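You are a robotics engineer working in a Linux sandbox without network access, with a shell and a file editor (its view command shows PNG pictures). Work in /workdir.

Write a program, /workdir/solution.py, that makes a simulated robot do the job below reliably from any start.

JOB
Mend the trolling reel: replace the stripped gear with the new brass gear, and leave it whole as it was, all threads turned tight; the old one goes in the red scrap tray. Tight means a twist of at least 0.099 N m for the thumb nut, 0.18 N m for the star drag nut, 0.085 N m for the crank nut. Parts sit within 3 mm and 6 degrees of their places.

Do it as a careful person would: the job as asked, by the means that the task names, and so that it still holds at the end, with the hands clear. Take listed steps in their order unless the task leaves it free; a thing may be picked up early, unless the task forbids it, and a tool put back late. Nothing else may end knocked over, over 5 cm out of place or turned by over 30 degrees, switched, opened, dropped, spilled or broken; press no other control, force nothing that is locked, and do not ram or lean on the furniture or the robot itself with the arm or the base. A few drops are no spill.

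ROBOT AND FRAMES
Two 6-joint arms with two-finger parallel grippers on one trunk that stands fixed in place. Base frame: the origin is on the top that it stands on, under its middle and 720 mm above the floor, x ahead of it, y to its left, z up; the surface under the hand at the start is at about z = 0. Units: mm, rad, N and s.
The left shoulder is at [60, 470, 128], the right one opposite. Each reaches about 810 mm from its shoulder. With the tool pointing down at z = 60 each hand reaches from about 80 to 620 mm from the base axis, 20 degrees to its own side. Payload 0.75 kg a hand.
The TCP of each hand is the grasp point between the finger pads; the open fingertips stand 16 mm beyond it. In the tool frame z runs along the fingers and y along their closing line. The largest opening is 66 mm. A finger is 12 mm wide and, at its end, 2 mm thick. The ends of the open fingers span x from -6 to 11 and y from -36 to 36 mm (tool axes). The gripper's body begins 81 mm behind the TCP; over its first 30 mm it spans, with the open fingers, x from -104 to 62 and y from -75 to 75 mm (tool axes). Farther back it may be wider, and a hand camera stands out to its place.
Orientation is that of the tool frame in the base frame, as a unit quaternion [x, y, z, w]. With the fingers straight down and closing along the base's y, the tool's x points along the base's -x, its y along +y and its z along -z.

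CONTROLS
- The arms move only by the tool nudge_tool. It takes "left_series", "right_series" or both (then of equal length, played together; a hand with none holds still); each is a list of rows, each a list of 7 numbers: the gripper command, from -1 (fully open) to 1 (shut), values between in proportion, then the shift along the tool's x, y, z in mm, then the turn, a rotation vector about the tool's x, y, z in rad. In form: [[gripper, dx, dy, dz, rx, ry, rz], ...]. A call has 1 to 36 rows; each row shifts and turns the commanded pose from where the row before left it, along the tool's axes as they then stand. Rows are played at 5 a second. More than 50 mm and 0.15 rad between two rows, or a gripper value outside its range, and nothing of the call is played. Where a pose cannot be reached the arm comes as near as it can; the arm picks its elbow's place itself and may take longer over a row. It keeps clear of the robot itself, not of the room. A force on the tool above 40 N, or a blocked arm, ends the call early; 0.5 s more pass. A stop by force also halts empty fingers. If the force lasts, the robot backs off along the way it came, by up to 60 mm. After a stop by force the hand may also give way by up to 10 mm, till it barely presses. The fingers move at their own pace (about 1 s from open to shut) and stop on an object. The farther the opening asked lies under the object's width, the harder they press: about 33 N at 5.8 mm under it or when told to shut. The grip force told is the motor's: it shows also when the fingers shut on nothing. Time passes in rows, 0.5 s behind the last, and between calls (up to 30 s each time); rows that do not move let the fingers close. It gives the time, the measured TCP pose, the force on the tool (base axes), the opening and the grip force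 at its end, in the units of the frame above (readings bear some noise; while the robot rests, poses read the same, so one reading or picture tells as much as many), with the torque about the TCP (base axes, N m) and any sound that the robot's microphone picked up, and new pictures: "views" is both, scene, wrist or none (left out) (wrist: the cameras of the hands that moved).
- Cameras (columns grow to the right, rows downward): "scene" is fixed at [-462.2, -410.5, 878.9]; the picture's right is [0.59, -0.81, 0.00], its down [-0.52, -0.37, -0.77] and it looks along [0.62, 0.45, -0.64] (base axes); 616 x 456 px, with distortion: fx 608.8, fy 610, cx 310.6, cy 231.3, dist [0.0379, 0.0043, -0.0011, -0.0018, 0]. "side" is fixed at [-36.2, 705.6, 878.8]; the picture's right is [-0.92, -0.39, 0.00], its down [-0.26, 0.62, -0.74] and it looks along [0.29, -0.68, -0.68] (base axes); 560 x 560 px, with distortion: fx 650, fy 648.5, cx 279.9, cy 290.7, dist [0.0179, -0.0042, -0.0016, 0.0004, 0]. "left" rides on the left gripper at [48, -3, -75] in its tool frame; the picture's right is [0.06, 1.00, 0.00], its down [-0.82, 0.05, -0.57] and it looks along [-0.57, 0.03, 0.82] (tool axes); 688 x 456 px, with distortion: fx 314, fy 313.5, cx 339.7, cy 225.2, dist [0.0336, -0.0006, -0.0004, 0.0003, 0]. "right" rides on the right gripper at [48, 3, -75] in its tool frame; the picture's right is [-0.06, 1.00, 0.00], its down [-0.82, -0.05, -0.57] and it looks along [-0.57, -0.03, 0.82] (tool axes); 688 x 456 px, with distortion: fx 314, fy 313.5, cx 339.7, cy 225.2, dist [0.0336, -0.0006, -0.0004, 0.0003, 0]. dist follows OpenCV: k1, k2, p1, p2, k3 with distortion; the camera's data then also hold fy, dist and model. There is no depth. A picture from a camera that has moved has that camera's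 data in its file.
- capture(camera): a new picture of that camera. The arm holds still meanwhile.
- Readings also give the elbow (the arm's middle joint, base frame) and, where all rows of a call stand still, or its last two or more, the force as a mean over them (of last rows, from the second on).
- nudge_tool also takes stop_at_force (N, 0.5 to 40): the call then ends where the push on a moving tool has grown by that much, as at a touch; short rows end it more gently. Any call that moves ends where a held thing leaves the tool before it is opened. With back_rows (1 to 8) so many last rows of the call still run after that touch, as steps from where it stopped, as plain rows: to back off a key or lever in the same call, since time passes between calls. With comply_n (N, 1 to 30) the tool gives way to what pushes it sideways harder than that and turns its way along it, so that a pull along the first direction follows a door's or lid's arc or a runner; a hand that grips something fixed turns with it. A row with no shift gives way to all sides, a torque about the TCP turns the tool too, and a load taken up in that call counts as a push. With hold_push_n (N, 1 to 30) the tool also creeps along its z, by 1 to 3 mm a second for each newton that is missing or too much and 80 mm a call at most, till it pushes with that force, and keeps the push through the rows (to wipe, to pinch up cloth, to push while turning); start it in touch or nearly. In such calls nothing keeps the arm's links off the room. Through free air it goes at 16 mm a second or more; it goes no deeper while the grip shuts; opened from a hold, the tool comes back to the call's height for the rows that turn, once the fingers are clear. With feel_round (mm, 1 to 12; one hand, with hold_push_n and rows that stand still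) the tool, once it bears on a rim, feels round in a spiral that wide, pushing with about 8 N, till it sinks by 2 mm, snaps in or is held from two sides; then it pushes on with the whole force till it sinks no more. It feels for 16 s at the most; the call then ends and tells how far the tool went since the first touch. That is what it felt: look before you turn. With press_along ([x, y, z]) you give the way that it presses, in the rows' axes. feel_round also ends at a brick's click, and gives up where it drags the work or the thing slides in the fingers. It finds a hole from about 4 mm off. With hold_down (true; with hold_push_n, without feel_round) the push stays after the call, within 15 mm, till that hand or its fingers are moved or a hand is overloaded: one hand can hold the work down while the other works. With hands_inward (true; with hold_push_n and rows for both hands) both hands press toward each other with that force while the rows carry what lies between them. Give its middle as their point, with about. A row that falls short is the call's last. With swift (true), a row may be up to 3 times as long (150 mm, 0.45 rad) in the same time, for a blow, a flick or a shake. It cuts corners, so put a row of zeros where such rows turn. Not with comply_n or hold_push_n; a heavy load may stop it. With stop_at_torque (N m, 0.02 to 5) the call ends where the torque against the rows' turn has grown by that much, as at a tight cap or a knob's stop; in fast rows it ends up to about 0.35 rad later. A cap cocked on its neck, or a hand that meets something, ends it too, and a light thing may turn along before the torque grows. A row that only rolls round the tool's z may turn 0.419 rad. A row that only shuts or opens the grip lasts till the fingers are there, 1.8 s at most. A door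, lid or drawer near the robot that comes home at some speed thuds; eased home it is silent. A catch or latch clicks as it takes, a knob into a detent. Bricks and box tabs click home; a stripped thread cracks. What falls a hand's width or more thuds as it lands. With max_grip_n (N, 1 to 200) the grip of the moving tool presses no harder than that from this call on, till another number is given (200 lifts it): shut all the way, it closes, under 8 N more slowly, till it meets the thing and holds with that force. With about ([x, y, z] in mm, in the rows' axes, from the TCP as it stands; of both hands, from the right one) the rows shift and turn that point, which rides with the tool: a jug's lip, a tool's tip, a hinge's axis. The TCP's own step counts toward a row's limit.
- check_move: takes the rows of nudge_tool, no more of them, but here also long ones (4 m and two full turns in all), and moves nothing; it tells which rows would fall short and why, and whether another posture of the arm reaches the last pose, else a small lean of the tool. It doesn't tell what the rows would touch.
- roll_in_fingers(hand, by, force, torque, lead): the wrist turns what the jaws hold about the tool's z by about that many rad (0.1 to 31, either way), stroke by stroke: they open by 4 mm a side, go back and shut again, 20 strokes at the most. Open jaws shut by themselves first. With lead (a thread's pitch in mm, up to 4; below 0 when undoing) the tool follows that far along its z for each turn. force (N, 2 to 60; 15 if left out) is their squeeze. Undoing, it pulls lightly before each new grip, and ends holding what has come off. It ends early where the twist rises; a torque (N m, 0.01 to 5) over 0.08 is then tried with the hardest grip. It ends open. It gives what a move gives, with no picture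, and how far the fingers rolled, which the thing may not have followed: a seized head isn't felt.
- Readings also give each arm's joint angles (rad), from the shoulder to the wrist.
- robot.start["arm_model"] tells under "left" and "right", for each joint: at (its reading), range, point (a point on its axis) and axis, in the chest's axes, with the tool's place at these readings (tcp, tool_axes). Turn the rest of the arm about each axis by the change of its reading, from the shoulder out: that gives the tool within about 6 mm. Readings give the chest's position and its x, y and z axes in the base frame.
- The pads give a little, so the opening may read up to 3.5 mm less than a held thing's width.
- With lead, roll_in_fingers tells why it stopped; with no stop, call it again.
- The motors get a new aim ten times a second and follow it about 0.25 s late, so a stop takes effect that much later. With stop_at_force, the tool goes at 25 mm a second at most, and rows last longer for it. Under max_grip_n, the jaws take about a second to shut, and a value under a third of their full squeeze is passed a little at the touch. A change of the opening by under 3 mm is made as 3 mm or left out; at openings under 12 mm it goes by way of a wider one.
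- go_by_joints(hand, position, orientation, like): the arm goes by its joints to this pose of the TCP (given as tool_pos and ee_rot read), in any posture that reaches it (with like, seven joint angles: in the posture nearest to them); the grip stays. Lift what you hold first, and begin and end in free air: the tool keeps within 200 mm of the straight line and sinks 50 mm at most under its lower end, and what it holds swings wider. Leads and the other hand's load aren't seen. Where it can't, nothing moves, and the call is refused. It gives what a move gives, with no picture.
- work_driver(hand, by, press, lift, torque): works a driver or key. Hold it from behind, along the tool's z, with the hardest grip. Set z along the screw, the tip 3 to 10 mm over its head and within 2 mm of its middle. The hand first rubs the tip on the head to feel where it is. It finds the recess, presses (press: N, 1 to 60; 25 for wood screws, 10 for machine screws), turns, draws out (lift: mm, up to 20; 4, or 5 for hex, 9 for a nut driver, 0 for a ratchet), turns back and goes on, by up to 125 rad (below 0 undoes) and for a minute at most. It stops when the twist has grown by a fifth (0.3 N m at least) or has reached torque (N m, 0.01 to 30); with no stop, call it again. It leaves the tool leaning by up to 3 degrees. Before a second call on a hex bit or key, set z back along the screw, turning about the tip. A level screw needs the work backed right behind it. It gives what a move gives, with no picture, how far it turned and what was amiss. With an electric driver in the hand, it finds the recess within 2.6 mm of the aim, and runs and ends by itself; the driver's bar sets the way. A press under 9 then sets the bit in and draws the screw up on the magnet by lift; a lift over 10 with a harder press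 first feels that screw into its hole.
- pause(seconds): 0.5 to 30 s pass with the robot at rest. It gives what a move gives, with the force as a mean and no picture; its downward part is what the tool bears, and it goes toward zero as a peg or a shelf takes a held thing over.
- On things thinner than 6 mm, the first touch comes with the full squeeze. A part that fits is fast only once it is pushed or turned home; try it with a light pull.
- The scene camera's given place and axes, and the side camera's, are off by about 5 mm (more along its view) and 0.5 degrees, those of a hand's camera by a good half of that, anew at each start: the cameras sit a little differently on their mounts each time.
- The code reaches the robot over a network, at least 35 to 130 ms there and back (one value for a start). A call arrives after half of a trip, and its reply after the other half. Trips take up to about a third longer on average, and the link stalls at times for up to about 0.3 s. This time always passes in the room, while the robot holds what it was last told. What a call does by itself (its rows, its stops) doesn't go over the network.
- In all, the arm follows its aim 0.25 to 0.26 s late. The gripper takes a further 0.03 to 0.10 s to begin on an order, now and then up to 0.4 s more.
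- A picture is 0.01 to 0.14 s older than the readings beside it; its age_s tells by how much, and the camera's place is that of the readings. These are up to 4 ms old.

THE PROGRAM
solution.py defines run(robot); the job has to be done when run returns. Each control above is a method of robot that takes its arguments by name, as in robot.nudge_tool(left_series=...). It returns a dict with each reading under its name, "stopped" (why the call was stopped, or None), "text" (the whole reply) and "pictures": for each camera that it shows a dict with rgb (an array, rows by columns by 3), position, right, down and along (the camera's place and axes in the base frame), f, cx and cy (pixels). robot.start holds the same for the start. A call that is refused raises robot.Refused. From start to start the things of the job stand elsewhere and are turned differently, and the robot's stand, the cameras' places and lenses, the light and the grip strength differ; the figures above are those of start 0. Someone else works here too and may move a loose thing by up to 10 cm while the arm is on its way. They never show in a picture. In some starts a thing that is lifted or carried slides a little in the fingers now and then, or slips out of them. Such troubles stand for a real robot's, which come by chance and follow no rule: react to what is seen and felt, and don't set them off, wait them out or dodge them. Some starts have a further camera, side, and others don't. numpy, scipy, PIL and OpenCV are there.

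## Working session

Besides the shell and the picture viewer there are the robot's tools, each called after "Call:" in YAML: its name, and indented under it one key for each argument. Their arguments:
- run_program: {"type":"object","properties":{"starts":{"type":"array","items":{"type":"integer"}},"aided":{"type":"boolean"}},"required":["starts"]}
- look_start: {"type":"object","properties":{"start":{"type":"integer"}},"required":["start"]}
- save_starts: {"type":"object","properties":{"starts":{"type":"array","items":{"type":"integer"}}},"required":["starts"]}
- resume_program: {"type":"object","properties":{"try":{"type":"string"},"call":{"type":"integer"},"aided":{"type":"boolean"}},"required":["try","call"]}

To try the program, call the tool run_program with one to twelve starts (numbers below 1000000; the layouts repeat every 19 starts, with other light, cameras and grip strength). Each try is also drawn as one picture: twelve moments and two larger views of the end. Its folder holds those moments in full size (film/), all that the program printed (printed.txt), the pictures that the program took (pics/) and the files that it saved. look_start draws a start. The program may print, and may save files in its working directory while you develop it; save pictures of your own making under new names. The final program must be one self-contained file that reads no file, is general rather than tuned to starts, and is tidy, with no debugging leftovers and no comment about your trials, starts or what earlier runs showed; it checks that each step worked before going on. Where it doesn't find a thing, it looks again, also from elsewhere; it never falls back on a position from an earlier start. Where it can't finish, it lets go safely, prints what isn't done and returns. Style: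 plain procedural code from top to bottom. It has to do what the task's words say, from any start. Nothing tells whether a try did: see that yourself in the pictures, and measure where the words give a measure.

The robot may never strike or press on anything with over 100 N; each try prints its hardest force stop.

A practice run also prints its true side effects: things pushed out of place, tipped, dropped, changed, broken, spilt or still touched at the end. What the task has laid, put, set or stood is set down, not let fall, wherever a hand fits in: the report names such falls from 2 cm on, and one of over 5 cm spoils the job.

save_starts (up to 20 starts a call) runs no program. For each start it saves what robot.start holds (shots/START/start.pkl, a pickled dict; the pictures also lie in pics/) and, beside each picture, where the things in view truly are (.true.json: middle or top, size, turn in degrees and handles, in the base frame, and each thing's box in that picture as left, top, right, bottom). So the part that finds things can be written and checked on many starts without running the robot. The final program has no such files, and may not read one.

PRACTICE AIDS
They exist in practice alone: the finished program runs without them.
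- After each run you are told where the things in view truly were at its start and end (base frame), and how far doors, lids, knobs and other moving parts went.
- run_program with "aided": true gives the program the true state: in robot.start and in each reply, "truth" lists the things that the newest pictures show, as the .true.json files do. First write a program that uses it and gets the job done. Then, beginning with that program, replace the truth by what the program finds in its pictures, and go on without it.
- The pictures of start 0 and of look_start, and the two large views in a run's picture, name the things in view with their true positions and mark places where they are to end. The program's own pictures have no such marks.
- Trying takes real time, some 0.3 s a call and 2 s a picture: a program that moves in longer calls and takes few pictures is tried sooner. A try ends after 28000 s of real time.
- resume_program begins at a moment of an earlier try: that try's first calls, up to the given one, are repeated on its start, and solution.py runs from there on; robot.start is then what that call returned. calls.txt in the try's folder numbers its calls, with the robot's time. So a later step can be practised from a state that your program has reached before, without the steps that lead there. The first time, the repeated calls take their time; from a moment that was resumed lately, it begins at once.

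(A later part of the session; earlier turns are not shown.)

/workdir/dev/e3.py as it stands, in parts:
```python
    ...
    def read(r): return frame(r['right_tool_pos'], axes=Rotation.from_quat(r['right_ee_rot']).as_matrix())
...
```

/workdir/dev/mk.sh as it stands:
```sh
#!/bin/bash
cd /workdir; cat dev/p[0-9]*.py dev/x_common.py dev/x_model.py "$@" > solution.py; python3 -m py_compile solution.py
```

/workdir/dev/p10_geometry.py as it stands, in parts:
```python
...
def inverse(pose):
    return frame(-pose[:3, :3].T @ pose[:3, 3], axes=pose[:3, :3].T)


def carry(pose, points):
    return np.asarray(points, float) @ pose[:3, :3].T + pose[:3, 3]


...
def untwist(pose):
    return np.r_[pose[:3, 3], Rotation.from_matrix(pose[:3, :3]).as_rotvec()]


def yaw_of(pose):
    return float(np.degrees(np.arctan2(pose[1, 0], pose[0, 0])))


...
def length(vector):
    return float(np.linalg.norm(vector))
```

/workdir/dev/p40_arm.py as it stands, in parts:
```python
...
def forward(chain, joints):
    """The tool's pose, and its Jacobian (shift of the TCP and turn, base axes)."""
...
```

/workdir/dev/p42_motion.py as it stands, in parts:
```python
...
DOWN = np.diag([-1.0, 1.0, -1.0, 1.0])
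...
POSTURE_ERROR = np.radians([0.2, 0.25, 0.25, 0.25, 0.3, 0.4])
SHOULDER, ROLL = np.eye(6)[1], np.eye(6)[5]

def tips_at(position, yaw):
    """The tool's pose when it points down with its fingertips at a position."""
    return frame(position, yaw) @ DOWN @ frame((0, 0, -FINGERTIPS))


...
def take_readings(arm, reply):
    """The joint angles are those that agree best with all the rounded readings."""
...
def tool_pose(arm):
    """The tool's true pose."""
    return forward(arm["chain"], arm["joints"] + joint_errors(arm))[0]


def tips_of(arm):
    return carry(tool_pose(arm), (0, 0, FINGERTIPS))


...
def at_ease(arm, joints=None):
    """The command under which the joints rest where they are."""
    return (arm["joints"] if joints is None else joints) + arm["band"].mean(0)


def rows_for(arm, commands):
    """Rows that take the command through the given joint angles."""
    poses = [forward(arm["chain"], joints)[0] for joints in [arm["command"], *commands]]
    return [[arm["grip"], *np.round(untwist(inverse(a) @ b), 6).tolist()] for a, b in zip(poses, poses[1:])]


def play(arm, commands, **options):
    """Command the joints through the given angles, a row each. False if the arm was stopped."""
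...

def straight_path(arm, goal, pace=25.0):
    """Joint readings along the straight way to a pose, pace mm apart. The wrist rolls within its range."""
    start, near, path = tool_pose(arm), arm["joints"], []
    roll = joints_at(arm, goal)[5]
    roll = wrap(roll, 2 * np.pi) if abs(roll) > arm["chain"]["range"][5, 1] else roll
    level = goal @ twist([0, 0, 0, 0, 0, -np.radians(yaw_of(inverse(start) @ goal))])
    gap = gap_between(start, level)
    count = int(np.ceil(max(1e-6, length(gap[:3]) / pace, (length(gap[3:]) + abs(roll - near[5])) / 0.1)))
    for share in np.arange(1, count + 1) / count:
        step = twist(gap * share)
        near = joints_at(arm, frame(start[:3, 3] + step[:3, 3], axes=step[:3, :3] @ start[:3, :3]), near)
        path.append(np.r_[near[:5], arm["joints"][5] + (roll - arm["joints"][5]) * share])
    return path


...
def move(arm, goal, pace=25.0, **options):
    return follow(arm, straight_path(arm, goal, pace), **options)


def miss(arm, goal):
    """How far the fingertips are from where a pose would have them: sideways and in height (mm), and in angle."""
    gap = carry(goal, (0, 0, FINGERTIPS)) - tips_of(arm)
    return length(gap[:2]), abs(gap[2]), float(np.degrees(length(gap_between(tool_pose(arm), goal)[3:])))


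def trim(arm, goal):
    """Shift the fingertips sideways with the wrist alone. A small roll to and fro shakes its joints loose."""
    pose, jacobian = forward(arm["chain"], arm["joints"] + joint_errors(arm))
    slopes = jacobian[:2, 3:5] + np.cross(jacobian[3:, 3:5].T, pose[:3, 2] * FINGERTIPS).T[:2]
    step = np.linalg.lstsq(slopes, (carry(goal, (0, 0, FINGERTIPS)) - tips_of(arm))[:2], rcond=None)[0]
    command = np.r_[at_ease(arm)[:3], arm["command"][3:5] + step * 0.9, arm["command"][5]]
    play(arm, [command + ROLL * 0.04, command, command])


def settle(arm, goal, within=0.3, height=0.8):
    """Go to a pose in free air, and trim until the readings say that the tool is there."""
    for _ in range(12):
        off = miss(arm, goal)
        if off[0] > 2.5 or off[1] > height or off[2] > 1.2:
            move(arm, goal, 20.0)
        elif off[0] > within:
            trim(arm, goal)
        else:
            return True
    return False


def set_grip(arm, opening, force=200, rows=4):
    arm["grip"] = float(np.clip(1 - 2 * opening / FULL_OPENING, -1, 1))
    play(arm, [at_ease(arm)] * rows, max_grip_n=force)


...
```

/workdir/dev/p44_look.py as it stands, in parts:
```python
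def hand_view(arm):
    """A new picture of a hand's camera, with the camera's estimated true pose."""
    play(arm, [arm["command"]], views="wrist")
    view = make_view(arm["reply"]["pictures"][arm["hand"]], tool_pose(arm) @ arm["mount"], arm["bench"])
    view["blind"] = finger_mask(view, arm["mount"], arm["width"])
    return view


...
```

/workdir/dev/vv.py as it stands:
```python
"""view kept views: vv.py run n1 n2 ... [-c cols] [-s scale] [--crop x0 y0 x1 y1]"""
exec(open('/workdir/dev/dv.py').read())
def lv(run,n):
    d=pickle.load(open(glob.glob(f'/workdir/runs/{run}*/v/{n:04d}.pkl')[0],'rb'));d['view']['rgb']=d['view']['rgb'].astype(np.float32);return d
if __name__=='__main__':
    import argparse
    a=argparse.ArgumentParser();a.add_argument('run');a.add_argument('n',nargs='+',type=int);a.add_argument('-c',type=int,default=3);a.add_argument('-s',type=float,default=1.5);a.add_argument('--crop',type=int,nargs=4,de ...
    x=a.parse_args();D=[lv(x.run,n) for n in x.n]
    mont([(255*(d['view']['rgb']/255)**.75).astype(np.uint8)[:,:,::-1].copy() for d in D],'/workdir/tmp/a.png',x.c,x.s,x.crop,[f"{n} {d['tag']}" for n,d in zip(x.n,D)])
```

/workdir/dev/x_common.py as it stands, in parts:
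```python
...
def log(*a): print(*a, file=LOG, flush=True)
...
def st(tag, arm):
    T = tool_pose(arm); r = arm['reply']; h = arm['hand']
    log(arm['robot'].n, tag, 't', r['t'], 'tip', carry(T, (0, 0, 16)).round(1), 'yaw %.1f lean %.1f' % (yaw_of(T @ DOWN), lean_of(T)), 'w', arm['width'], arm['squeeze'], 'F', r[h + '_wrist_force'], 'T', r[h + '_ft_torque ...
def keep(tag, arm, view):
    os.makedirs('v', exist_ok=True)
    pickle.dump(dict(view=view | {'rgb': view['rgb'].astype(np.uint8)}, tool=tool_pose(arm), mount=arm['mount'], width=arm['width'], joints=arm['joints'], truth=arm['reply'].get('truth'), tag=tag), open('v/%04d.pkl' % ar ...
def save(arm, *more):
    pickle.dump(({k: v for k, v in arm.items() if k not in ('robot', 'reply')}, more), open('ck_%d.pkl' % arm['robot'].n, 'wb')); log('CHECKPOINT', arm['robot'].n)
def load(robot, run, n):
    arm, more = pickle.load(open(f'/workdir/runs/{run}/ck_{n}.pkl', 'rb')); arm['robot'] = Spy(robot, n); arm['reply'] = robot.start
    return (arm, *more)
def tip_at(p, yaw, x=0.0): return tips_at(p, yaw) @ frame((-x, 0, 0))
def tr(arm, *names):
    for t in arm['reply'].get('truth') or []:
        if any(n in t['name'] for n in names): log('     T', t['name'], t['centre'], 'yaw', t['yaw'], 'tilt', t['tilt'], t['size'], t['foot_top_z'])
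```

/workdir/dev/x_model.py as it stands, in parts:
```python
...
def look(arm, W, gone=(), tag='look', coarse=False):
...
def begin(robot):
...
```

```bash
cd /workdir
cat > dev/e7.py <<'E'
def run(robot):
    arm, W = begin(robot); robot = arm['robot']
    set_grip(arm, 28)
    for z, yaw in ((180, 0), (164, 0), (190, -70), (175, -70)):
        goal = tip_at(carry(W, (-20, 0, z)), yaw)
        for _ in range(10):
            off = miss(arm, goal); c, q = arm['command'], arm['joints']
            if off[0] > 2.5 or off[1] > .8 or off[2] > 1.2: move(arm, goal, 20.0); k = 'move'
            else: trim(arm, goal); k = 'trim'
            log(k, (tips_of(arm) - carry(goal, (0, 0, 16))).round(1), 'dc', ((arm['command'] - c) * 1e3).round(1), 'dq', ((arm['joints'] - q) * 1e3).round(1), 'lag', ((arm['command'] - arm['joints']) * 1e3).round(1))
        log('')
E
dev/mk.sh dev/e7.py
```

```text
(no output)
```

Call:
run_program:
  starts: [0]
  aided: true

```text
start 0: the program ran to its end; ended at 71 s after 47 calls; force stops 0; side effects: none; picture: runs/009_start0/film.png
truly, at the start (base frame, mm): new brass gear middle [245.0, -94.0, 8.0], turned -46.0 degrees; reel side cover middle [125.0, -110.0, 100.0], turned -90.0 degrees; reel crank middle [105.0, -110.0, 154.0], turned -90.0 degrees; thumb nut middle [133.0, -79.0, 113.0], turned -90.0 degrees; thumb nut middle [133.0, -141.0, 113.0], turned -90.0 degrees; star drag nut middle [105.0, -112.0, 123.0], turned -90.0 degrees; crank nut middle [105.0, -110.0, 153.0], turned -90.0 degrees; red scrap tray top [137.0, 147.0, 4.0], turned -85.0 degrees; rod handle leaflet middle [444.0, 630.0, 133.0], turned -90.0 degrees; reel leaflet middle [435.0, -146.0, 133.0], turned -107.0 degrees;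 reel seat middle [176.0, 765.0, 36.0], turned -74.0 degrees; blue trim ring middle [40.0, 633.0, 4.0], turned -121.0 degrees
truly, at the end (base frame, mm): new brass gear middle [245.0, -94.0, 8.0], turned -46.0 degrees; reel side cover middle [125.0, -110.0, 100.0], turned -90.0 degrees; reel crank middle [105.0, -110.0, 154.0], turned -90.0 degrees; thumb nut middle [133.0, -79.0, 113.0], turned -90.0 degrees; thumb nut middle [133.0, -141.0, 113.0], turned -90.0 degrees; star drag nut middle [105.0, -112.0, 123.0], turned -90.0 degrees; crank nut middle [105.0, -110.0, 153.0], turned -90.0 degrees; red scrap tray top [137.0, 147.0, 4.0], turned -85.0 degrees; red scrap tray middle [137.0, 147.0, 13.0], turned -85.0 degrees; rod handle leaflet middle [444.0, 630.0, 133.0], turned -90.0 degrees; reel leaflet middle [435.0, -146.0, 133.0], turned -107.0 degrees; reel seat middle [176.0, 765.0, 36.0], turned -74.0 degrees; blue trim ring middle [40.0, 633.0, 4.0], turned -121.0 degrees
```

```bash
cd /workdir; cut -c1-200 runs/009_start0/log.txt
```

```text
mount [ 51.6    4.51 -77.04]
5 look share 0.82 278 [-0.75 -2.91  5.57 -2.88  1.42  5.42] err [-1.97  0.25 -0.06  0.77  2.74 -7.23]
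6 look share 0.82 278 [ 0.1   0.44 -0.16 -0.26 -0.13  0.08] err [-1.88  0.39 -0.21  0.69  2.83 -7.16]
move [ 0.6 -0.1 -0.9] dc [ 118.3  142.4   85.6  -14.2 -280.5 1252.6] dq [ 116.2  142.9   88.1  -12.9 -284.4 1245. ] lag [  1.6 -13.9  -7.6   2.2   0.    6.4]
move [-0.2 -0.1 -0.3] dc [ 1.8  0.1 -2.5 -0.7  2.6  5.7] dq [ 2.2  0.1 -2.2 -0.1  2.9 11.1] lag [  1.1 -13.9  -7.9   1.6  -0.2   1. ]
trim [ 0.1  0.3 -0.3] dc [-0.   0.1  0.3 -0.6 -0.4  0. ] dq [ 0.3  0.1  0.  -1.5 -2.1  5.3] lag [  0.8 -13.8  -7.6   2.5   1.5  -4.3]
trim [ 0.2  0.3 -0.3] dc [0.3 0.1 0.  0.2 1.5 0. ] dq [ 0.6  0.  -0.  -1.6 -0.  -0.6] lag [  0.5 -13.8  -7.6   4.3   3.   -3.8]
trim [-0.6 -1.3 -0. ] dc [ 0.6  0.  -0.   0.7  1.5  0. ] dq [-0.4 -0.7 -0.1  3.6  8.1 -2.5] lag [  1.5 -13.1  -7.5   1.5  -3.6  -1.2]
trim [0.2 1.1 0.1] dc [-0.4 -0.7 -0.1 -1.9 -5.9  0. ] dq [  0.5   0.4  -1.1  -3.5 -10.3   2.6] lag [  0.6 -14.2  -6.5   3.1   0.8  -3.8]
trim [-0.3 -0.3  0.2] dc [ 0.5  0.4 -1.1  0.5  4.6  0. ] dq [-0.2  0.3 -0.6  1.8  7.5 -0.2] lag [  1.3 -14.   -6.9   1.8  -2.1  -3.6]
trim [0.1 0.3 0.3] dc [-0.2  0.3 -0.6 -0.9 -1.5  0. ] dq [ 0.3 -0.4  0.4 -1.8 -3.7 -1.7] lag [  0.9 -13.3  -7.9   2.6   0.2  -1.8]
trim [-0.1  1.   0.1] dc [ 0.3 -0.4  0.4  0.3  1.4  0. ] dq [ 0.8  0.3  0.  -0.2 -2.8  5.9] lag [  0.3 -14.1  -7.6   3.1   4.4  -7.8]
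trim [-0.2 -0.6  0.4] dc [ 0.8  0.3  0.  -0.7  4.   0. ] dq [-0.1 -0.8  0.1  0.   7.1 -4.6] lag [  1.2 -13.   -7.6   2.3   1.2  -3.1]

move [-0.  -0.9 -0.8] dc [ -1.9   6.9  45.9   2.  -57.3  -2.3] dq [ -2.6   6.5  49.9   3.1 -56.7  -8.7] lag [  1.9 -12.6 -11.6   1.2   0.7   3.2]
trim [ 0.2 -0.8 -0.7] dc [-0.3 -0.5  1.7  0.5 -3.7  0. ] dq [ 0.1 -0.3  0.  -1.2 -0.7  8.7] lag [  1.4 -12.9  -9.9   2.9  -2.3  -5.5]
trim [ 0.5  0.9 -0.7] dc [ 0.1 -0.3  0.   1.4 -3.1  0. ] dq [ 0.2  0.6 -0.7 -0.7 -6.9  0.2] lag [  1.3 -13.7  -9.1   5.    1.5  -5.7]
trim [ 0.   0.7 -0.7] dc [ 0.2  0.6 -0.7  1.7  4.   0. ] dq [-0.9 -0.  -0.   3.6  1.2 -4.3] lag [  2.4 -13.1  -9.9   3.    4.3  -1.4]
trim [-0.2 -0.7 -0.4] dc [-0.9 -0.  -0.  -0.3  3.   0. ] dq [ 0.2 -0.1 -0.8 -0.   7.6  2.6] lag [  1.3 -13.1  -9.1   2.8  -0.3  -4. ]
trim [ 0.  -0.5 -0.2] dc [ 0.2 -0.1 -0.8 -0.6 -3.   0. ] dq [-0.  -0.1 -0.6 -0.9 -0.5 -2. ] lag [  1.6 -13.   -9.3   3.1  -2.9  -2. ]
trim [ 0.2 -0.3 -0. ] dc [-0.  -0.1 -0.6  0.3 -2.   0. ] dq [-0.2  0.1 -0.8 -0.6 -0.  -0. ] lag [  1.7 -13.3  -9.1   4.   -4.8  -2. ]
trim [0.5 0.7 0.1] dc [-0.2  0.1 -0.8  1.  -1.1  0. ] dq [-0.3  0.1 -0.6 -0.  -3.8  1.9] lag [  1.8 -13.2  -9.3   5.1  -2.1  -3.9]
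trim [-0.4  0.6  0.3] dc [-0.3  0.1 -0.6  1.5  3.1  0. ] dq [ 0.2 -0.8  0.3  3.6  0.3 -2.2] lag [  1.3 -12.3 -10.2   3.    0.7  -1.7]
trim [-0.2  0.6  0.4] dc [ 0.2 -0.8  0.3 -2.1  2.4  0. ] dq [ 0.3 -0.1 -0.2 -1.5  0.1  5.3] lag [  1.3 -13.   -9.7   2.5   3.   -7. ]

move [0.3 0.2 1. ] dc [   1.3   -8.   -76.3   -3.9   86.4 1222.4] dq [   2.6   -8.3  -79.3   -7.    90.8 1210.6] lag [ -0.  -12.8  -6.7   5.6  -1.4   4.8]
move [1.2 0.6 0.8] dc [-0.7  0.3  1.7  1.8 -1.6  0.9] dq [-3.3  0.5  0.2  1.5 -2.5  3.1] lag [  2.6 -13.   -5.3   6.   -0.5   2.6]
move [-0.  -0.   0.8] dc [ 1.1  0.   1.6  1.2  0.1 -0.8] dq [ 1.2 -0.1  0.3  3.5  3.2 -3. ] lag [  2.6 -12.9  -3.9   3.7  -3.6   4.8]
trim [-0.1  0.5  0.9] dc [-0.3 -0.  -1.1 -0.1 -0.2  0. ] dq [ 1.3  0.  -0.6 -1.6 -1.8  8. ] lag [  1.  -12.9  -4.4   5.3  -2.   -3.2]
move [-0.2  0.3  0.8] dc [ 0.8  0.   2.5 -0.8  0.2  0.9] dq [-0.3 -0.4  1.   0.9 -0.3 -3.6] lag [  2.1 -12.5  -3.    3.6  -1.5   1.3]
trim [-0.5  0.1  0.8] dc [ 0.2 -0.4 -0.9 -0.9  1.1  0. ] dq [ 0.5  0.5 -0.6  0.6  2.1  5.4] lag [  1.8 -13.4  -3.2   2.1  -2.4  -4.1]
trim [0.1 0.8 0.8] dc [ 0.5  0.5 -0.6 -2.1 -0.   0. ] dq [ 1.2  0.  -0.2 -4.5 -3.5 -3.4] lag [  1.1 -13.   -3.6   4.4   1.   -0.7]
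move [-0.6 -1.  -0.3] dc [-0.6 -0.1  2.7  3.  -1.6 -1.7] dq [-1.3 -0.7  4.6  4.3  3.4 -0.1] lag [  1.8 -12.3  -5.6   3.1  -4.   -2.3]
trim [-0.7 -0.1 -0.3] dc [ 0.2 -0.6  0.7 -1.8 -4.5  0. ] dq [ 0.4  0.3 -0.3  0.6 -3.6 -3.5] lag [  1.6 -13.2  -4.6   0.8  -4.9   1.2]
trim [ 0.3  0.4 -0.3] dc [ 0.4  0.3 -0.3 -2.9 -0.9  0. ] dq [ 0.7  0.6 -0.9 -5.6 -2.   8.2] lag [  1.3 -13.6  -3.9   3.5  -3.8  -7. ]

move [ 0.7 -0.5 -1.6] dc [ -0.9   5.1  42.9   4.1 -43.8  -2.8] dq [ -3.5   6.5  46.8   3.6 -47.6 -12. ] lag [  3.9 -14.9  -7.8   3.9  -0.    2.2]
move [-0.4  0.7  0.8] dc [ 1.1 -1.1 -1.8  0.2  0.6  1.4] dq [ 3.5 -0.8 -7.3 -0.   3.4  4.5] lag [  1.4 -15.3  -2.2   4.1  -2.8  -0.9]
move [0.5 1.1 0.2] dc [-0.9 -0.7  2.5  0.  -1.3 -1.2] dq [-3.6 -0.6  2.9  1.9 -6.1 -4.7] lag [  4.1 -15.4  -2.6   2.2   2.    2.6]
trim [ 0.1 -0.7  0. ] dc [-0.8  0.3 -0.6  1.5  5.   0. ] dq [ 0.5  0.6 -0.1 -0.3  9.   9.1] lag [  2.7 -15.8  -3.1   4.   -2.   -6.6]
trim [-0.1 -0.1 -0. ] dc [ 0.5  0.6 -0.1  1.  -2.8  0. ] dq [-0.3 -0.6  0.8  1.7 -3.6 -3.6] lag [  3.5 -14.6  -4.    3.2  -1.3  -2.9]
trim [0.1 0.4 0. ] dc [-0.3 -0.6  0.8 -0.2 -0.6  0. ] dq [-0.1 -0.1 -0.1 -0.1 -2.4  5.8] lag [  3.3 -15.   -3.2   3.2   0.6  -8.7]
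trim [-0.4 -0.6 -0.2] dc [-0.1 -0.1 -0.1  0.   1.6  0. ] dq [ 0.6  0.1  0.6  0.4  4.  -2.1] lag [  2.6 -15.2  -3.9   2.8  -1.8  -6.6]
trim [-0.   0.4 -0.2] dc [ 0.6  0.1  0.6 -1.3 -2.6  0. ] dq [-0.  -0.3  0.3 -1.1 -5.1 -4.1] lag [  3.3 -14.8  -3.5   2.5   0.7  -2.5]
trim [-0.5 -0.9 -0.2] dc [-0.  -0.3  0.3 -0.3  1.6  0. ] dq [ 0.3  0.2 -0.2  0.9  6.5 -2.8] lag [  3.  -15.3  -3.1   1.3  -4.1   0.4]
trim [-0.3 -0.7 -0.1] dc [ 0.3  0.2 -0.2 -1.6 -4.   0. ] dq [ 0.1 -0.4  0.3 -1.1 -1.6 -2.3] lag [  3.2 -14.7  -3.5   0.7  -6.6   2.6]
```

```bash
cd /workdir; cat > dev/e7.py <<'E'
def run(robot):
    arm, W = begin(robot); robot = arm['robot']
    goal = tip_at(carry(W, (-20, 0, 190)), 0)
    move(arm, goal); move(arm, goal)
    rs = np.random.RandomState(0); base = at_ease(arm)
    Wr = np.array([0, 0, 0, 1, 1, 0.]); Al = np.array([.7, 0, 0, 1, 1, 0.])
    for name, D, prof in (('w14', Wr, (-14, -14, 0, 0)), ('w20ramp', Wr, (-20, -20, -13, -7, 0, 0)), ('w20', Wr, (-20, -20, 0, 0)), ('w30ramp', Wr, (-30, -30, -20, -12, -6, -2, 0, 0)), ('osc', Wr, (-14, 12, -10, 8, -6, 4, -2, 0)), ('all20', Al, (-20, -20, -13, -7, 0, 0))):
        L = []
        for k in range(9):
            c = base + D * rs.uniform(-.003, .003, 6)
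            play(arm, [c + D * a / 1000 for a in prof]); l1 = (c - arm['joints']) * 1e3
            play(arm, [c]); L.append(np.r_[l1, (c - arm['joints']) * 1e3 - l1])
        L = np.array(L); log(name, 'mean', L.mean(0).round(1), 'sd', L.std(0).round(1)); log('     ', L[:, 3].round(1), L[:, 4].round(1))
E
dev/mk.sh dev/e7.py
```

```text
(no output)
```

Call:
run_program:
  starts: [0]
  aided: true

```text
start 0: the program ran to its end; ended at 161 s after 116 calls; force stops 0; side effects: none; picture: runs/010_start0/film.png
truly, at the start (base frame, mm): new brass gear middle [245.0, -94.0, 8.0], turned -46.0 degrees; reel side cover middle [125.0, -110.0, 100.0], turned -90.0 degrees; reel crank middle [105.0, -110.0, 154.0], turned -90.0 degrees; thumb nut middle [133.0, -79.0, 113.0], turned -90.0 degrees; thumb nut middle [133.0, -141.0, 113.0], turned -90.0 degrees; star drag nut middle [105.0, -112.0, 123.0], turned -90.0 degrees; crank nut middle [105.0, -110.0, 153.0], turned -90.0 degrees; red scrap tray top [137.0, 147.0, 4.0], turned -85.0 degrees; rod handle leaflet middle [444.0, 630.0, 133.0], turned -90.0 degrees; reel leaflet middle [435.0, -146.0, 133.0], turned -107.0 degrees; reel seat middle [176.0, 765.0, 36.0], turned -74.0 degrees; blue trim ring middle [40.0, 633.0, 4.0], turned -121.0 degrees
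truly, at the end (base frame, mm): new brass gear middle [245.0, -94.0, 8.0], turned -46.0 degrees; reel side cover middle [125.0, -110.0, 100.0], turned -90.0 degrees; reel crank middle [105.0, -110.0, 154.0], turned -90.0 degrees; thumb nut middle [133.0, -79.0, 113.0], turned -90.0 degrees; thumb nut middle [133.0, -141.0, 113.0], turned -90.0 degrees; star drag nut middle [105.0, -112.0, 123.0], turned -90.0 degrees; crank nut middle [105.0, -110.0, 153.0], turned -90.0 degrees; red scrap tray top [137.0, 147.0, 4.0], turned -85.0 degrees; rod handle leaflet middle [444.0, 630.0, 133.0], turned -90.0 degrees; red scrap tray middle [137.0, 147.0, 13.0], turned -85.0 degrees; reel leaflet middle [435.0, -146.0, 133.0], turned -107.0 degrees; reel seat middle [176.0, 765.0, 36.0], turned -74.0 degrees; blue trim ring middle [40.0, 633.0, 4.0], turned -121.0 degrees
```

```bash
cd /workdir; cut -c1-220 runs/010_start0/log.txt
```

```text
mount [ 51.6    4.51 -77.04]
5 look share 0.82 280 [-0.75 -2.91  5.58 -2.88  1.42  5.42] err [-1.97  0.26 -0.07  0.77  2.75 -7.23]
6 look share 0.82 277 [ 0.1   0.45 -0.17 -0.25 -0.13  0.08] err [-1.88  0.39 -0.22  0.69  2.83 -7.16]
w14 mean [  1.2 -12.9  -8.3   5.6   5.1   1.4  -0.1   0.   -0.1  -0.1  -0.3  -0.1] sd [0.9 0.4 0.3 1.5 1.7 1.5 0.1 0.2 0.2 0.3 0.3 0.3]
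      [4.3 5.2 5.2 4.5 6.5 8.2 2.9 6.7 6.9] [3.4 6.9 4.3 5.4 2.3 6.2 3.7 6.1 7.5]
w20ramp mean [ -0.  -12.2  -8.9   4.7   3.2   2.7   0.1  -0.    0.1  -0.3  -0.1  -0.1] sd [0.6 0.2 0.3 1.3 1.2 0.5 0.2 0.2 0.2 0.6 0.3 0.4]
      [4.4 2.6 4.5 4.9 7.8 4.6 5.1 4.1 4.3] [1.5 3.4 1.6 1.7 3.6 4.1 3.2 4.9 4.3]
w20 mean [ -0.8 -11.8  -9.2   4.5   5.5   2.3  -0.    0.1  -0.1  -0.4  -0.5  -0.1] sd [0.5 0.4 0.6 2.  3.3 0.3 0.2 0.2 0.3 0.6 0.9 0.3]
      [3.2 5.4 7.5 2.8 5.7 0.6 6.5 5.6 3.3] [ 8.1  1.  10.9  8.4  6.7  6.5  1.2  2.8  3.8]
w30ramp mean [ -2.1 -10.9 -10.8   5.    9.1   0.3  -0.1   0.1  -0.   -0.2  -0.1  -0. ] sd [0.9 0.5 2.  1.8 2.9 2.7 0.2 0.2 0.5 0.4 0.3 0.1]
      [8.  3.1 7.4 6.4 3.6 5.5 4.8 3.  3.4] [ 6.1  7.2  8.4  7.4  9.7 14.6 12.   5.  11.6]
osc mean [ -3.1  -9.5 -13.1   2.1   6.6  -5.4   0.    0.1  -0.1   0.    0.1   0. ] sd [0.2 0.4 0.4 1.6 1.6 0.2 0.1 0.2 0.3 0.  0.4 0. ]
      [ 0.3  3.1 -0.4  0.3  3.7  1.9  4.4  3.3  2.4] [7.3 4.9 7.3 6.1 4.9 8.3 4.  8.2 8.6]
all20 mean [ -2.4  -9.2 -15.2   6.7  12.4  -5.8  -0.2   0.1  -0.2  -0.2  -0.2   0. ] sd [2.  0.5 1.3 2.3 3.2 1.  0.4 0.2 0.4 0.3 0.2 0.4]
      [6.7 6.8 8.8 8.5 3.9 7.9 1.7 7.1 9. ] [11.1 11.5 12.4 13.3  9.7 11.2 15.7  7.8 19.4]
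```

```bash
cd /workdir; python3 - <<'E'
s=open('/workdir/dev/p42_motion.py').read()
s=s.replace("A small roll to and fro shakes its joints loose.","A dying swing shakes its joints loose.")
s=s.replace('''    command = np.r_[at_ease(arm)[:3], arm["command"][3:5] + step * 0.9, arm["command"][5]]
    play(arm, [command + ROLL * 0.04, command, command])''','''    command = np.r_[at_ease(arm)[:3], arm["command"][3:5] + step * 0.75, arm["command"][5]]
    play(arm, [command + WRIST * swing / 1000 for swing in (-13, 11, -9, 8, -6, 4, -2, 0)])''')
s=s.replace("SHOULDER, ROLL = np.eye(6)[1], np.eye(6)[5]","SHOULDER, WRIST, ROLL = np.eye(6)[1], np.eye(6)[3] + np.eye(6)[4], np.eye(6)[5]")
s=s.replace("within=0.3, height=0.8","within=0.45, height=1.0")
open('/workdir/dev/p42_motion.py','w').write(s)
E
cat >> dev/x_model.py <<'E'
def settle2(arm, g, **k):
    n = arm['robot'].n; ok = settle(arm, g, **k); log('   settle', ok, arm['robot'].n - n, np.array(miss(arm, g)))
def dip(arm, mm, rows=5, **o):
    """push down by the shoulder alone"""
    J = forward(arm['chain'], arm['joints'])[1]; d = -mm / J[2, 1]
    c = at_ease(arm) + SHOULDER * np.sign(d) * np.ptp(arm['band'][:, 1]) / 2
    play(arm, [c + SHOULDER * d * min(1, (k + 1) / rows) for k in range(rows + 2)], **o)
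def snap(arm, tag):
    v = hand_view(arm); keep(tag, arm, v); return v
def yaw_now(arm): return yaw_of(tool_pose(arm) @ DOWN)
def park(arm, xy, zfoot, W, gone, yaw=0, opening=35):
    """zfoot: tip height when the part stands on the bench"""
    p = tips_of(arm)
    move(arm, tips_at((p[0], p[1], max(p[2], 215)), yaw_now(arm)))
    move(arm, tips_at((*xy, 215), yaw)); look(arm, W, gone, 'over park')
    move(arm, tips_at((*xy, 90), yaw)); look(arm, W, gone, 'low park')
    settle2(arm, tips_at((*xy, zfoot + 6), yaw), within=1); st('above', arm); snap(arm, 'above'); tr(arm, 'crank', 'nut', 'cover', 'gear')
    dip(arm, 12); st('down', arm); play(arm, [at_ease(arm)] * 2); st('eased', arm)
    set_grip(arm, opening); snap(arm, 'released'); tr(arm, 'crank', 'nut', 'cover', 'gear')
    move(arm, tips_at((*xy, 70), yaw)); snap(arm, 'left'); tr(arm, 'crank', 'nut', 'cover', 'gear')
    move(arm, tips_at((*xy, 215), yaw))
E
cat > dev/e8.py <<'E'
def run(robot):
    arm, W = load(robot, '008_start0', 105); robot = arm['robot']
    park(arm, (40, -230), 6, W, ('nut',))
    set_grip(arm, 66)
    for yaw, z, off in ((0, 215, 0), (90, 200, 20), (-90, 200, 20), (45, 200, 10), (0, 190, 0)):
        move(arm, tip_at(carry(W, (-20, 0, z)), yaw, off)); look(arm, W, ('nut',), f'crank {yaw}')
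    save(arm, W)
E
dev/mk.sh dev/e8.py; tail -3 runs/008_start0/calls.txt
```

```text
103 176.6 s nudge_tool
104 178.5 s nudge_tool
105 179.3 s nudge_tool
```

Call:
resume_program:
  try: "008_start0"
  call: 105
  aided: true

```text
start 0: the program crashed; ended at 235 s after 26 calls; force stops 0; side effects: none; picture: runs/011_start0/film.png
truly, at the start (base frame, mm): new brass gear middle [245.0, -94.0, 8.0], turned -46.0 degrees; reel side cover middle [125.0, -110.0, 100.0], turned -90.0 degrees; reel crank middle [105.0, -110.0, 154.0], turned -90.0 degrees; thumb nut middle [133.0, -79.0, 113.0], turned -90.0 degrees; thumb nut middle [133.0, -141.0, 113.0], turned -90.0 degrees; star drag nut middle [105.0, -112.0, 123.0], turned -90.0 degrees; crank nut middle [105.0, -110.0, 153.0], turned -90.0 degrees; red scrap tray top [137.0, 147.0, 4.0], turned -85.0 degrees; rod handle leaflet middle [444.0, 630.0, 133.0], turned -90.0 degrees; reel leaflet middle [435.0, -146.0, 133.0], turned -107.0 degrees; reel seat middle [176.0, 765.0, 36.0], turned -74.0 degrees; blue trim ring middle [40.0, 633.0, 4.0], turned -121.0 degrees
truly, at the end (base frame, mm): new brass gear middle [245.0, -94.0, 8.0], turned -46.0 degrees; reel side cover middle [125.0, -110.0, 100.0], turned -90.0 degrees; reel crank middle [105.0, -110.0, 154.0], turned -90.0 degrees; thumb nut middle [133.0, -79.0, 113.0], turned -90.0 degrees; thumb nut middle [133.0, -141.0, 113.0], turned -90.0 degrees; star drag nut middle [105.0, -112.0, 123.0], turned -90.0 degrees; crank nut middle [45.0, -233.0, 8.0], turned 155.0 degrees; red scrap tray top [137.0, 147.0, 4.0], turned -85.0 degrees; rod handle leaflet middle [444.0, 630.0, 133.0], turned -90.0 degrees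; reel leaflet middle [435.0, -146.0, 133.0], turned -107.0 degrees; red scrap tray middle [137.0, 147.0, 13.0], turned -85.0 degrees; reel seat middle [176.0, 765.0, 36.0], turned -74.0 degrees; blue trim ring middle [40.0, 633.0, 4.0], turned -121.0 degrees
Traceback (most recent call last):
  File "solution.py", line 732, in run
    move(arm, tip_at(carry(W, (-20, 0, z)), yaw, off)); look(arm, W, ('nut',), f'crank {yaw}')
    ~~~~^^^^^^^^^^^^^^^^^^^^^^^^^^^^^^^^^^^^^^^^^^^^^^
  File "solution.py", line 565, in move
    return follow(arm, straight_path(arm, goal, pace), **options)
  File "solution.py", line 554, in follow
    if not play(arm, commands + commands[-1:] * 3 + [at_ease(arm, path[-1])], **options):
           ~~~~^^^^^^^^^^^^^^^^^^^^^^^^^^^^^^^^^^^^^^^^^^^^^^^^^^^^^^^^^^^^^^^^^^^^^^^^^
  File "solution.py", line 526, in play
    reply = arm["robot"].nudge_tool(**{arm["hand"] + "_series": rows_for(arm, part)}, **options)
  File "solution.py", line 643, in f
    rep = getattr(s.r, name)(**k); s.n += 1
Refused: row 1 steps farther than a row can; nothing moved
```

```bash
cd /workdir; cut -c1-220 runs/011_start0/log.txt | grep -v "thumb\|star\|cover\|gear"; ls runs/011_start0/v; python3 dev/vv.py 011 $(ls runs/011_start0/v | sed 's/.pkl//; s/^0*//' | tail -6) -s 1.5
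```

```text
109 over park share 0.77 224 [ 1.74 -1.53  0.35  0.18  0.17  0.09] err [-1.68  0.17 -0.03  0.26  3.18 -6.7 ]
111 low park share 0.86 159 [ 3.81 -3.27  4.67 -1.63  2.37 -0.79] err [-1.76 -0.41  0.13  0.24  3.71 -6.58]
   settle True 4 [0.64 0.84 0.29]
115 above t 204.6 tip [  40.4 -229.5   11.2] yaw -0.2 lean 0.2 w 16.4 15.5 F [-1.1, 5.9, -4.0] T [0.04, 0.1, -0.08] q6 1.77
     T reel crank [105.0, -110.0, 154.0] yaw -90.0 tilt 0 [106.0, 20.0, 33.0] [137.0, 170.0]
     T crank nut [43.0, -230.0, 12.0] yaw 153.0 tilt 0 [18.0, 18.0, 15.0] [4.0, 19.0]
117 down t 207.5 tip [  41.3 -232.2    4.3] yaw -0.3 lean 1.3 w 16.4 15.1 F [1.0, -8.4, 15.0] T [0.26, 0.05, -0.02] q6 1.77
118 eased t 208.5 tip [  41.7 -232.3    4.3] yaw -0.3 lean 1.3 w 16.4 15.4 F [-0.9, 5.7, -3.0] T [0.07, 0.02, -0.05] q6 1.76
     T reel crank [105.0, -110.0, 154.0] yaw -90.0 tilt 0 [106.0, 20.0, 33.0] [137.0, 170.0]
     T crank nut [45.0, -233.0, 8.0] yaw 155.0 tilt 0 [18.0, 18.0, 15.0] [0.0, 15.0]
     T reel crank [105.0, -110.0, 154.0] yaw -90.0 tilt 0 [106.0, 20.0, 33.0] [137.0, 170.0]
     T crank nut [45.0, -233.0, 8.0] yaw 155.0 tilt 0 [18.0, 18.0, 15.0] [0.0, 15.0]
126 crank 0 share 0.80 377 [-0.73  2.03 -1.06  0.23  0.12  0.13] err [-1.55  0.33 -0.06  0.44  2.82 -6.79]
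128 crank 90 share 0.78 295 [-1.27  0.3  -0.66 -0.13  0.34  0.12] err [-1.55  0.41 -0.09  0.64  2.91 -6.86]
   # 129 nudge_tool right hand out of reach, approached as far as the arm can: row 32 (row 32: joint 6 at its end (1 is at the shoulder); short by 2.0 mm and 0.052 rad)
130 crank -90 share 0.82 293 [ 1.04  0.5  -0.27 -0.07 -0.35  0.13] err [-1.51  0.4  -0.11  0.24  2.92 -6.84]
0109.pkl
0111.pkl
0116.pkl
0120.pkl
0122.pkl
0126.pkl
0128.pkl
0130.pkl
```

View /workdir/tmp/a.png

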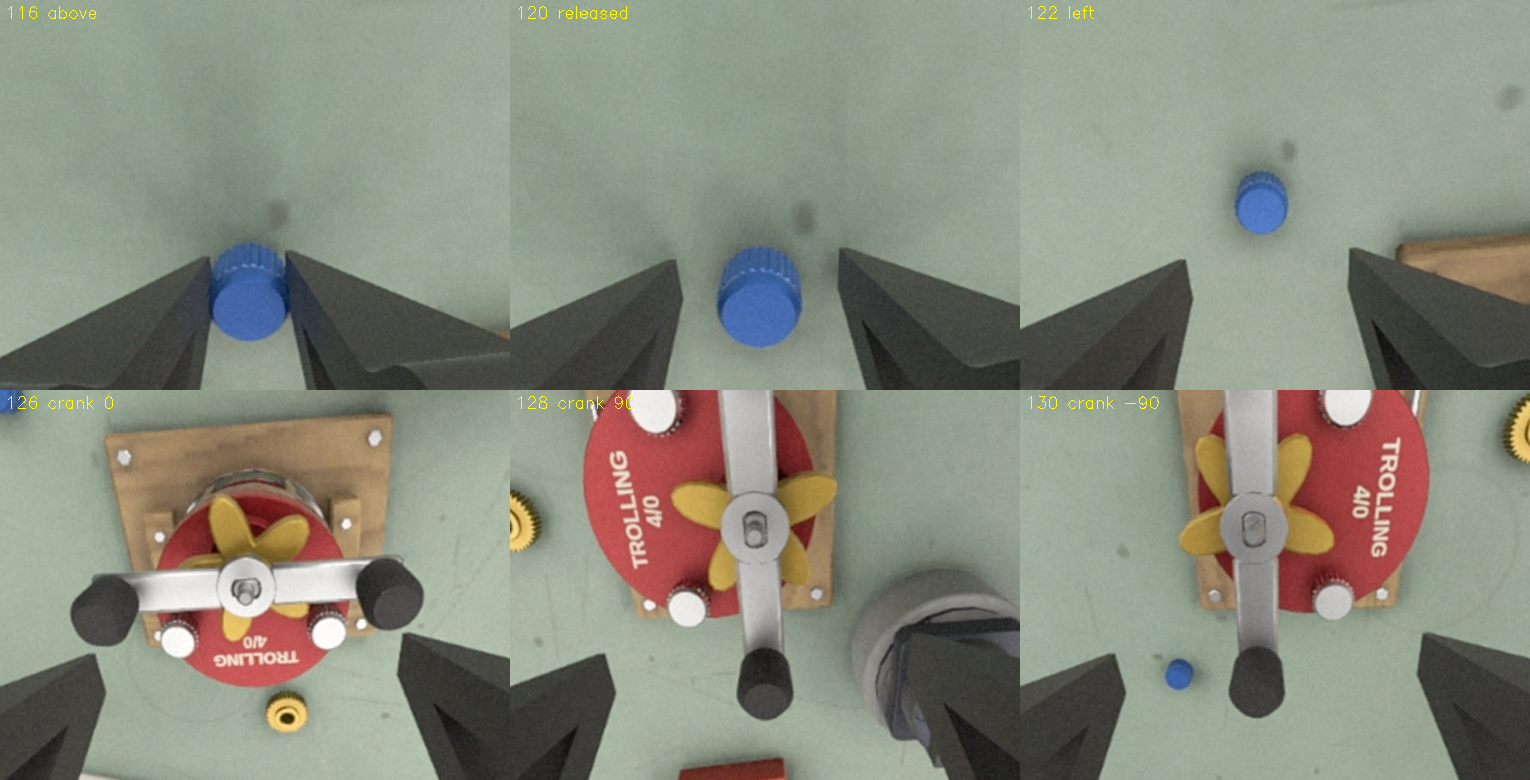

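```bash
cd /workdir; python3 dev/vv.py 011 126 128 130 -s 6 --crop 290 50 380 160
python3 - <<'E'
s=open('/workdir/dev/p42_motion.py').read()
a=s.index('def rows_for');b=s.index('def straight_path')
s=s[:a]+'''def row_between(arm, before, after):
    step = inverse(forward(arm["chain"], before)[0]) @ forward(arm["chain"], after)[0]
    return [arm["grip"], *np.round(untwist(step), 6).tolist()]


def play(arm, commands, **options):
    """Command the joints through the given angles, a row each or more if need be. False if the arm was stopped."""
    steps = [arm["command"]]
    for command in commands:
        command = np.clip(command, *(arm["chain"]["range"] * 0.99).T)
        row = row_between(arm, steps[-1], command)
        count = 1 + int(max(length(row[1:4]) / 45, length(row[4:]) / (0.14 if any(row[1:6]) else 0.41)))
        steps += list(np.linspace(steps[-1], command, count + 1)[1:])
    for first in range(0, len(steps) - 1, 36):
        part = steps[first:first + 37]
        rows = [row_between(arm, before, after) for before, after in zip(part, part[1:])]
        reply = arm["robot"].nudge_tool(**{arm["hand"] + "_series": rows}, **options)
        take_readings(arm, reply)
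        arm["command"] = at_ease(arm) if reply["stopped"] else part[-1]
        if reply["stopped"]:
            return False
    return True


'''+s[b:]
open('/workdir/dev/p42_motion.py','w').write(s)
E
python3 -c "
import pickle;print(pickle.load(open('/workdir/shots/0/start.pkl','rb'))['arm_model']['right']['range'])"
```

```text
[[-3.05433, 3.05433], [-1.81514, 1.22173], [0.0, 0.0], [0.03491, 3.10669], [-3.05433, 3.05433], [-1.8326, 2.19911], [-3.05433, 3.05433]]
```

View /workdir/tmp/a.png

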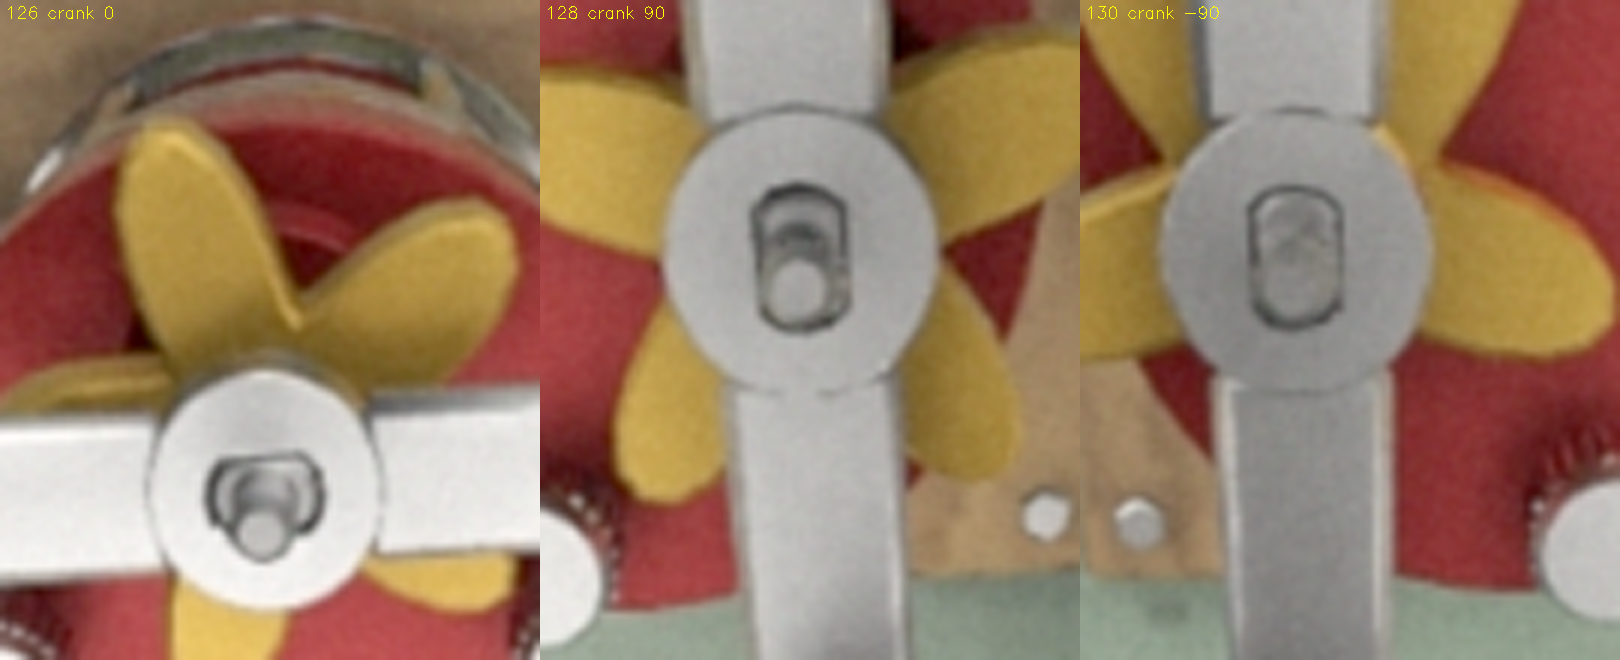

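```bash
cd /workdir
cat > dev/e8.py <<'E'
def run(robot):
    arm, W = load(robot, '008_start0', 105); robot = arm['robot']
    park(arm, (40, -200), 4, W, ('nut',))
    set_grip(arm, 34)
    gone = ('nut',)
    move(arm, tip_at(carry(W, (-20, 0, 200)), 90, 3)); look(arm, W, gone)
    settle2(arm, tip_at(carry(W, (-20, 0, 160)), 90, 3)); look(arm, W, gone)
    settle2(arm, tip_at(carry(W, (-20, 0, 138)), 90, 3)); st('at', arm)
    set_grip(arm, 0, 20, 6); st('grip', arm); snap(arm, 'crank gripped')
    move(arm, tip_at(carry(W, (-20, 0, 165)), 90, 3), 4); st('up', arm); snap(arm, 'crank up'); tr(arm, 'crank')
    move(arm, tip_at(carry(W, (-20, 0, 200)), 90, 3)); st('up', arm); snap(arm, 'crank up'); tr(arm, 'crank')
    gone = ('nut', 'crank')
    park(arm, (230, -230), 1.5, W, gone, 90)
    set_grip(arm, 66)
    for yaw, z, off in ((0, 200, 0), (90, 180, 20), (-70, 180, 20), (45, 170, 10), (0, 165, 0), (90, 150, -15), (0, 150, -15)):
        move(arm, tip_at(carry(W, (-20, 0, z)), yaw, off)); look(arm, W, gone, f'star {yaw}')
    save(arm, W)
E
dev/mk.sh dev/e8.py
```

```text
(no output)
```

Call:
resume_program:
  try: "008_start0"
  call: 105
  aided: true

```text
start 0: the program ran to its end; ended at 314 s after 63 calls; force stops 0; side effects: none; picture: runs/012_start0/film.png
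truly, at the start (base frame, mm): new brass gear middle [245.0, -94.0, 8.0], turned -46.0 degrees; reel side cover middle [125.0, -110.0, 100.0], turned -90.0 degrees; reel crank middle [105.0, -110.0, 154.0], turned -90.0 degrees; thumb nut middle [133.0, -79.0, 113.0], turned -90.0 degrees; thumb nut middle [133.0, -141.0, 113.0], turned -90.0 degrees; star drag nut middle [105.0, -112.0, 123.0], turned -90.0 degrees; crank nut middle [105.0, -110.0, 153.0], turned -90.0 degrees; red scrap tray top [137.0, 147.0, 4.0], turned -85.0 degrees; rod handle leaflet middle [444.0, 630.0, 133.0], turned -90.0 degrees; reel leaflet middle [435.0, -146.0, 133.0], turned -107.0 degrees; reel seat middle [176.0, 765.0, 36.0], turned -74.0 degrees; blue trim ring middle [40.0, 633.0, 4.0], turned -121.0 degrees
truly, at the end (base frame, mm): new brass gear middle [245.0, -94.0, 8.0], turned -46.0 degrees; reel side cover middle [125.0, -110.0, 100.0], turned -90.0 degrees; reel crank middle [233.0, -231.0, 17.0], turned -90.0 degrees; thumb nut middle [133.0, -79.0, 113.0], turned -90.0 degrees; thumb nut middle [133.0, -141.0, 113.0], turned -90.0 degrees; star drag nut middle [105.0, -112.0, 123.0], turned -90.0 degrees; crank nut middle [42.0, -204.0, 8.0], turned 153.0 degrees; red scrap tray top [137.0, 147.0, 4.0], turned -85.0 degrees; red scrap tray middle [137.0, 147.0, 13.0], turned -85.0 degrees; rod handle leaflet middle [444.0, 630.0, 133.0], turned -90.0 degrees; reel leaflet middle [435.0, -146.0, 133.0], turned -107.0 degrees; reel seat middle [176.0, 765.0, 36.0], turned -74.0 degrees; blue trim ring middle [40.0, 633.0, 4.0], turned -121.0 degrees
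```

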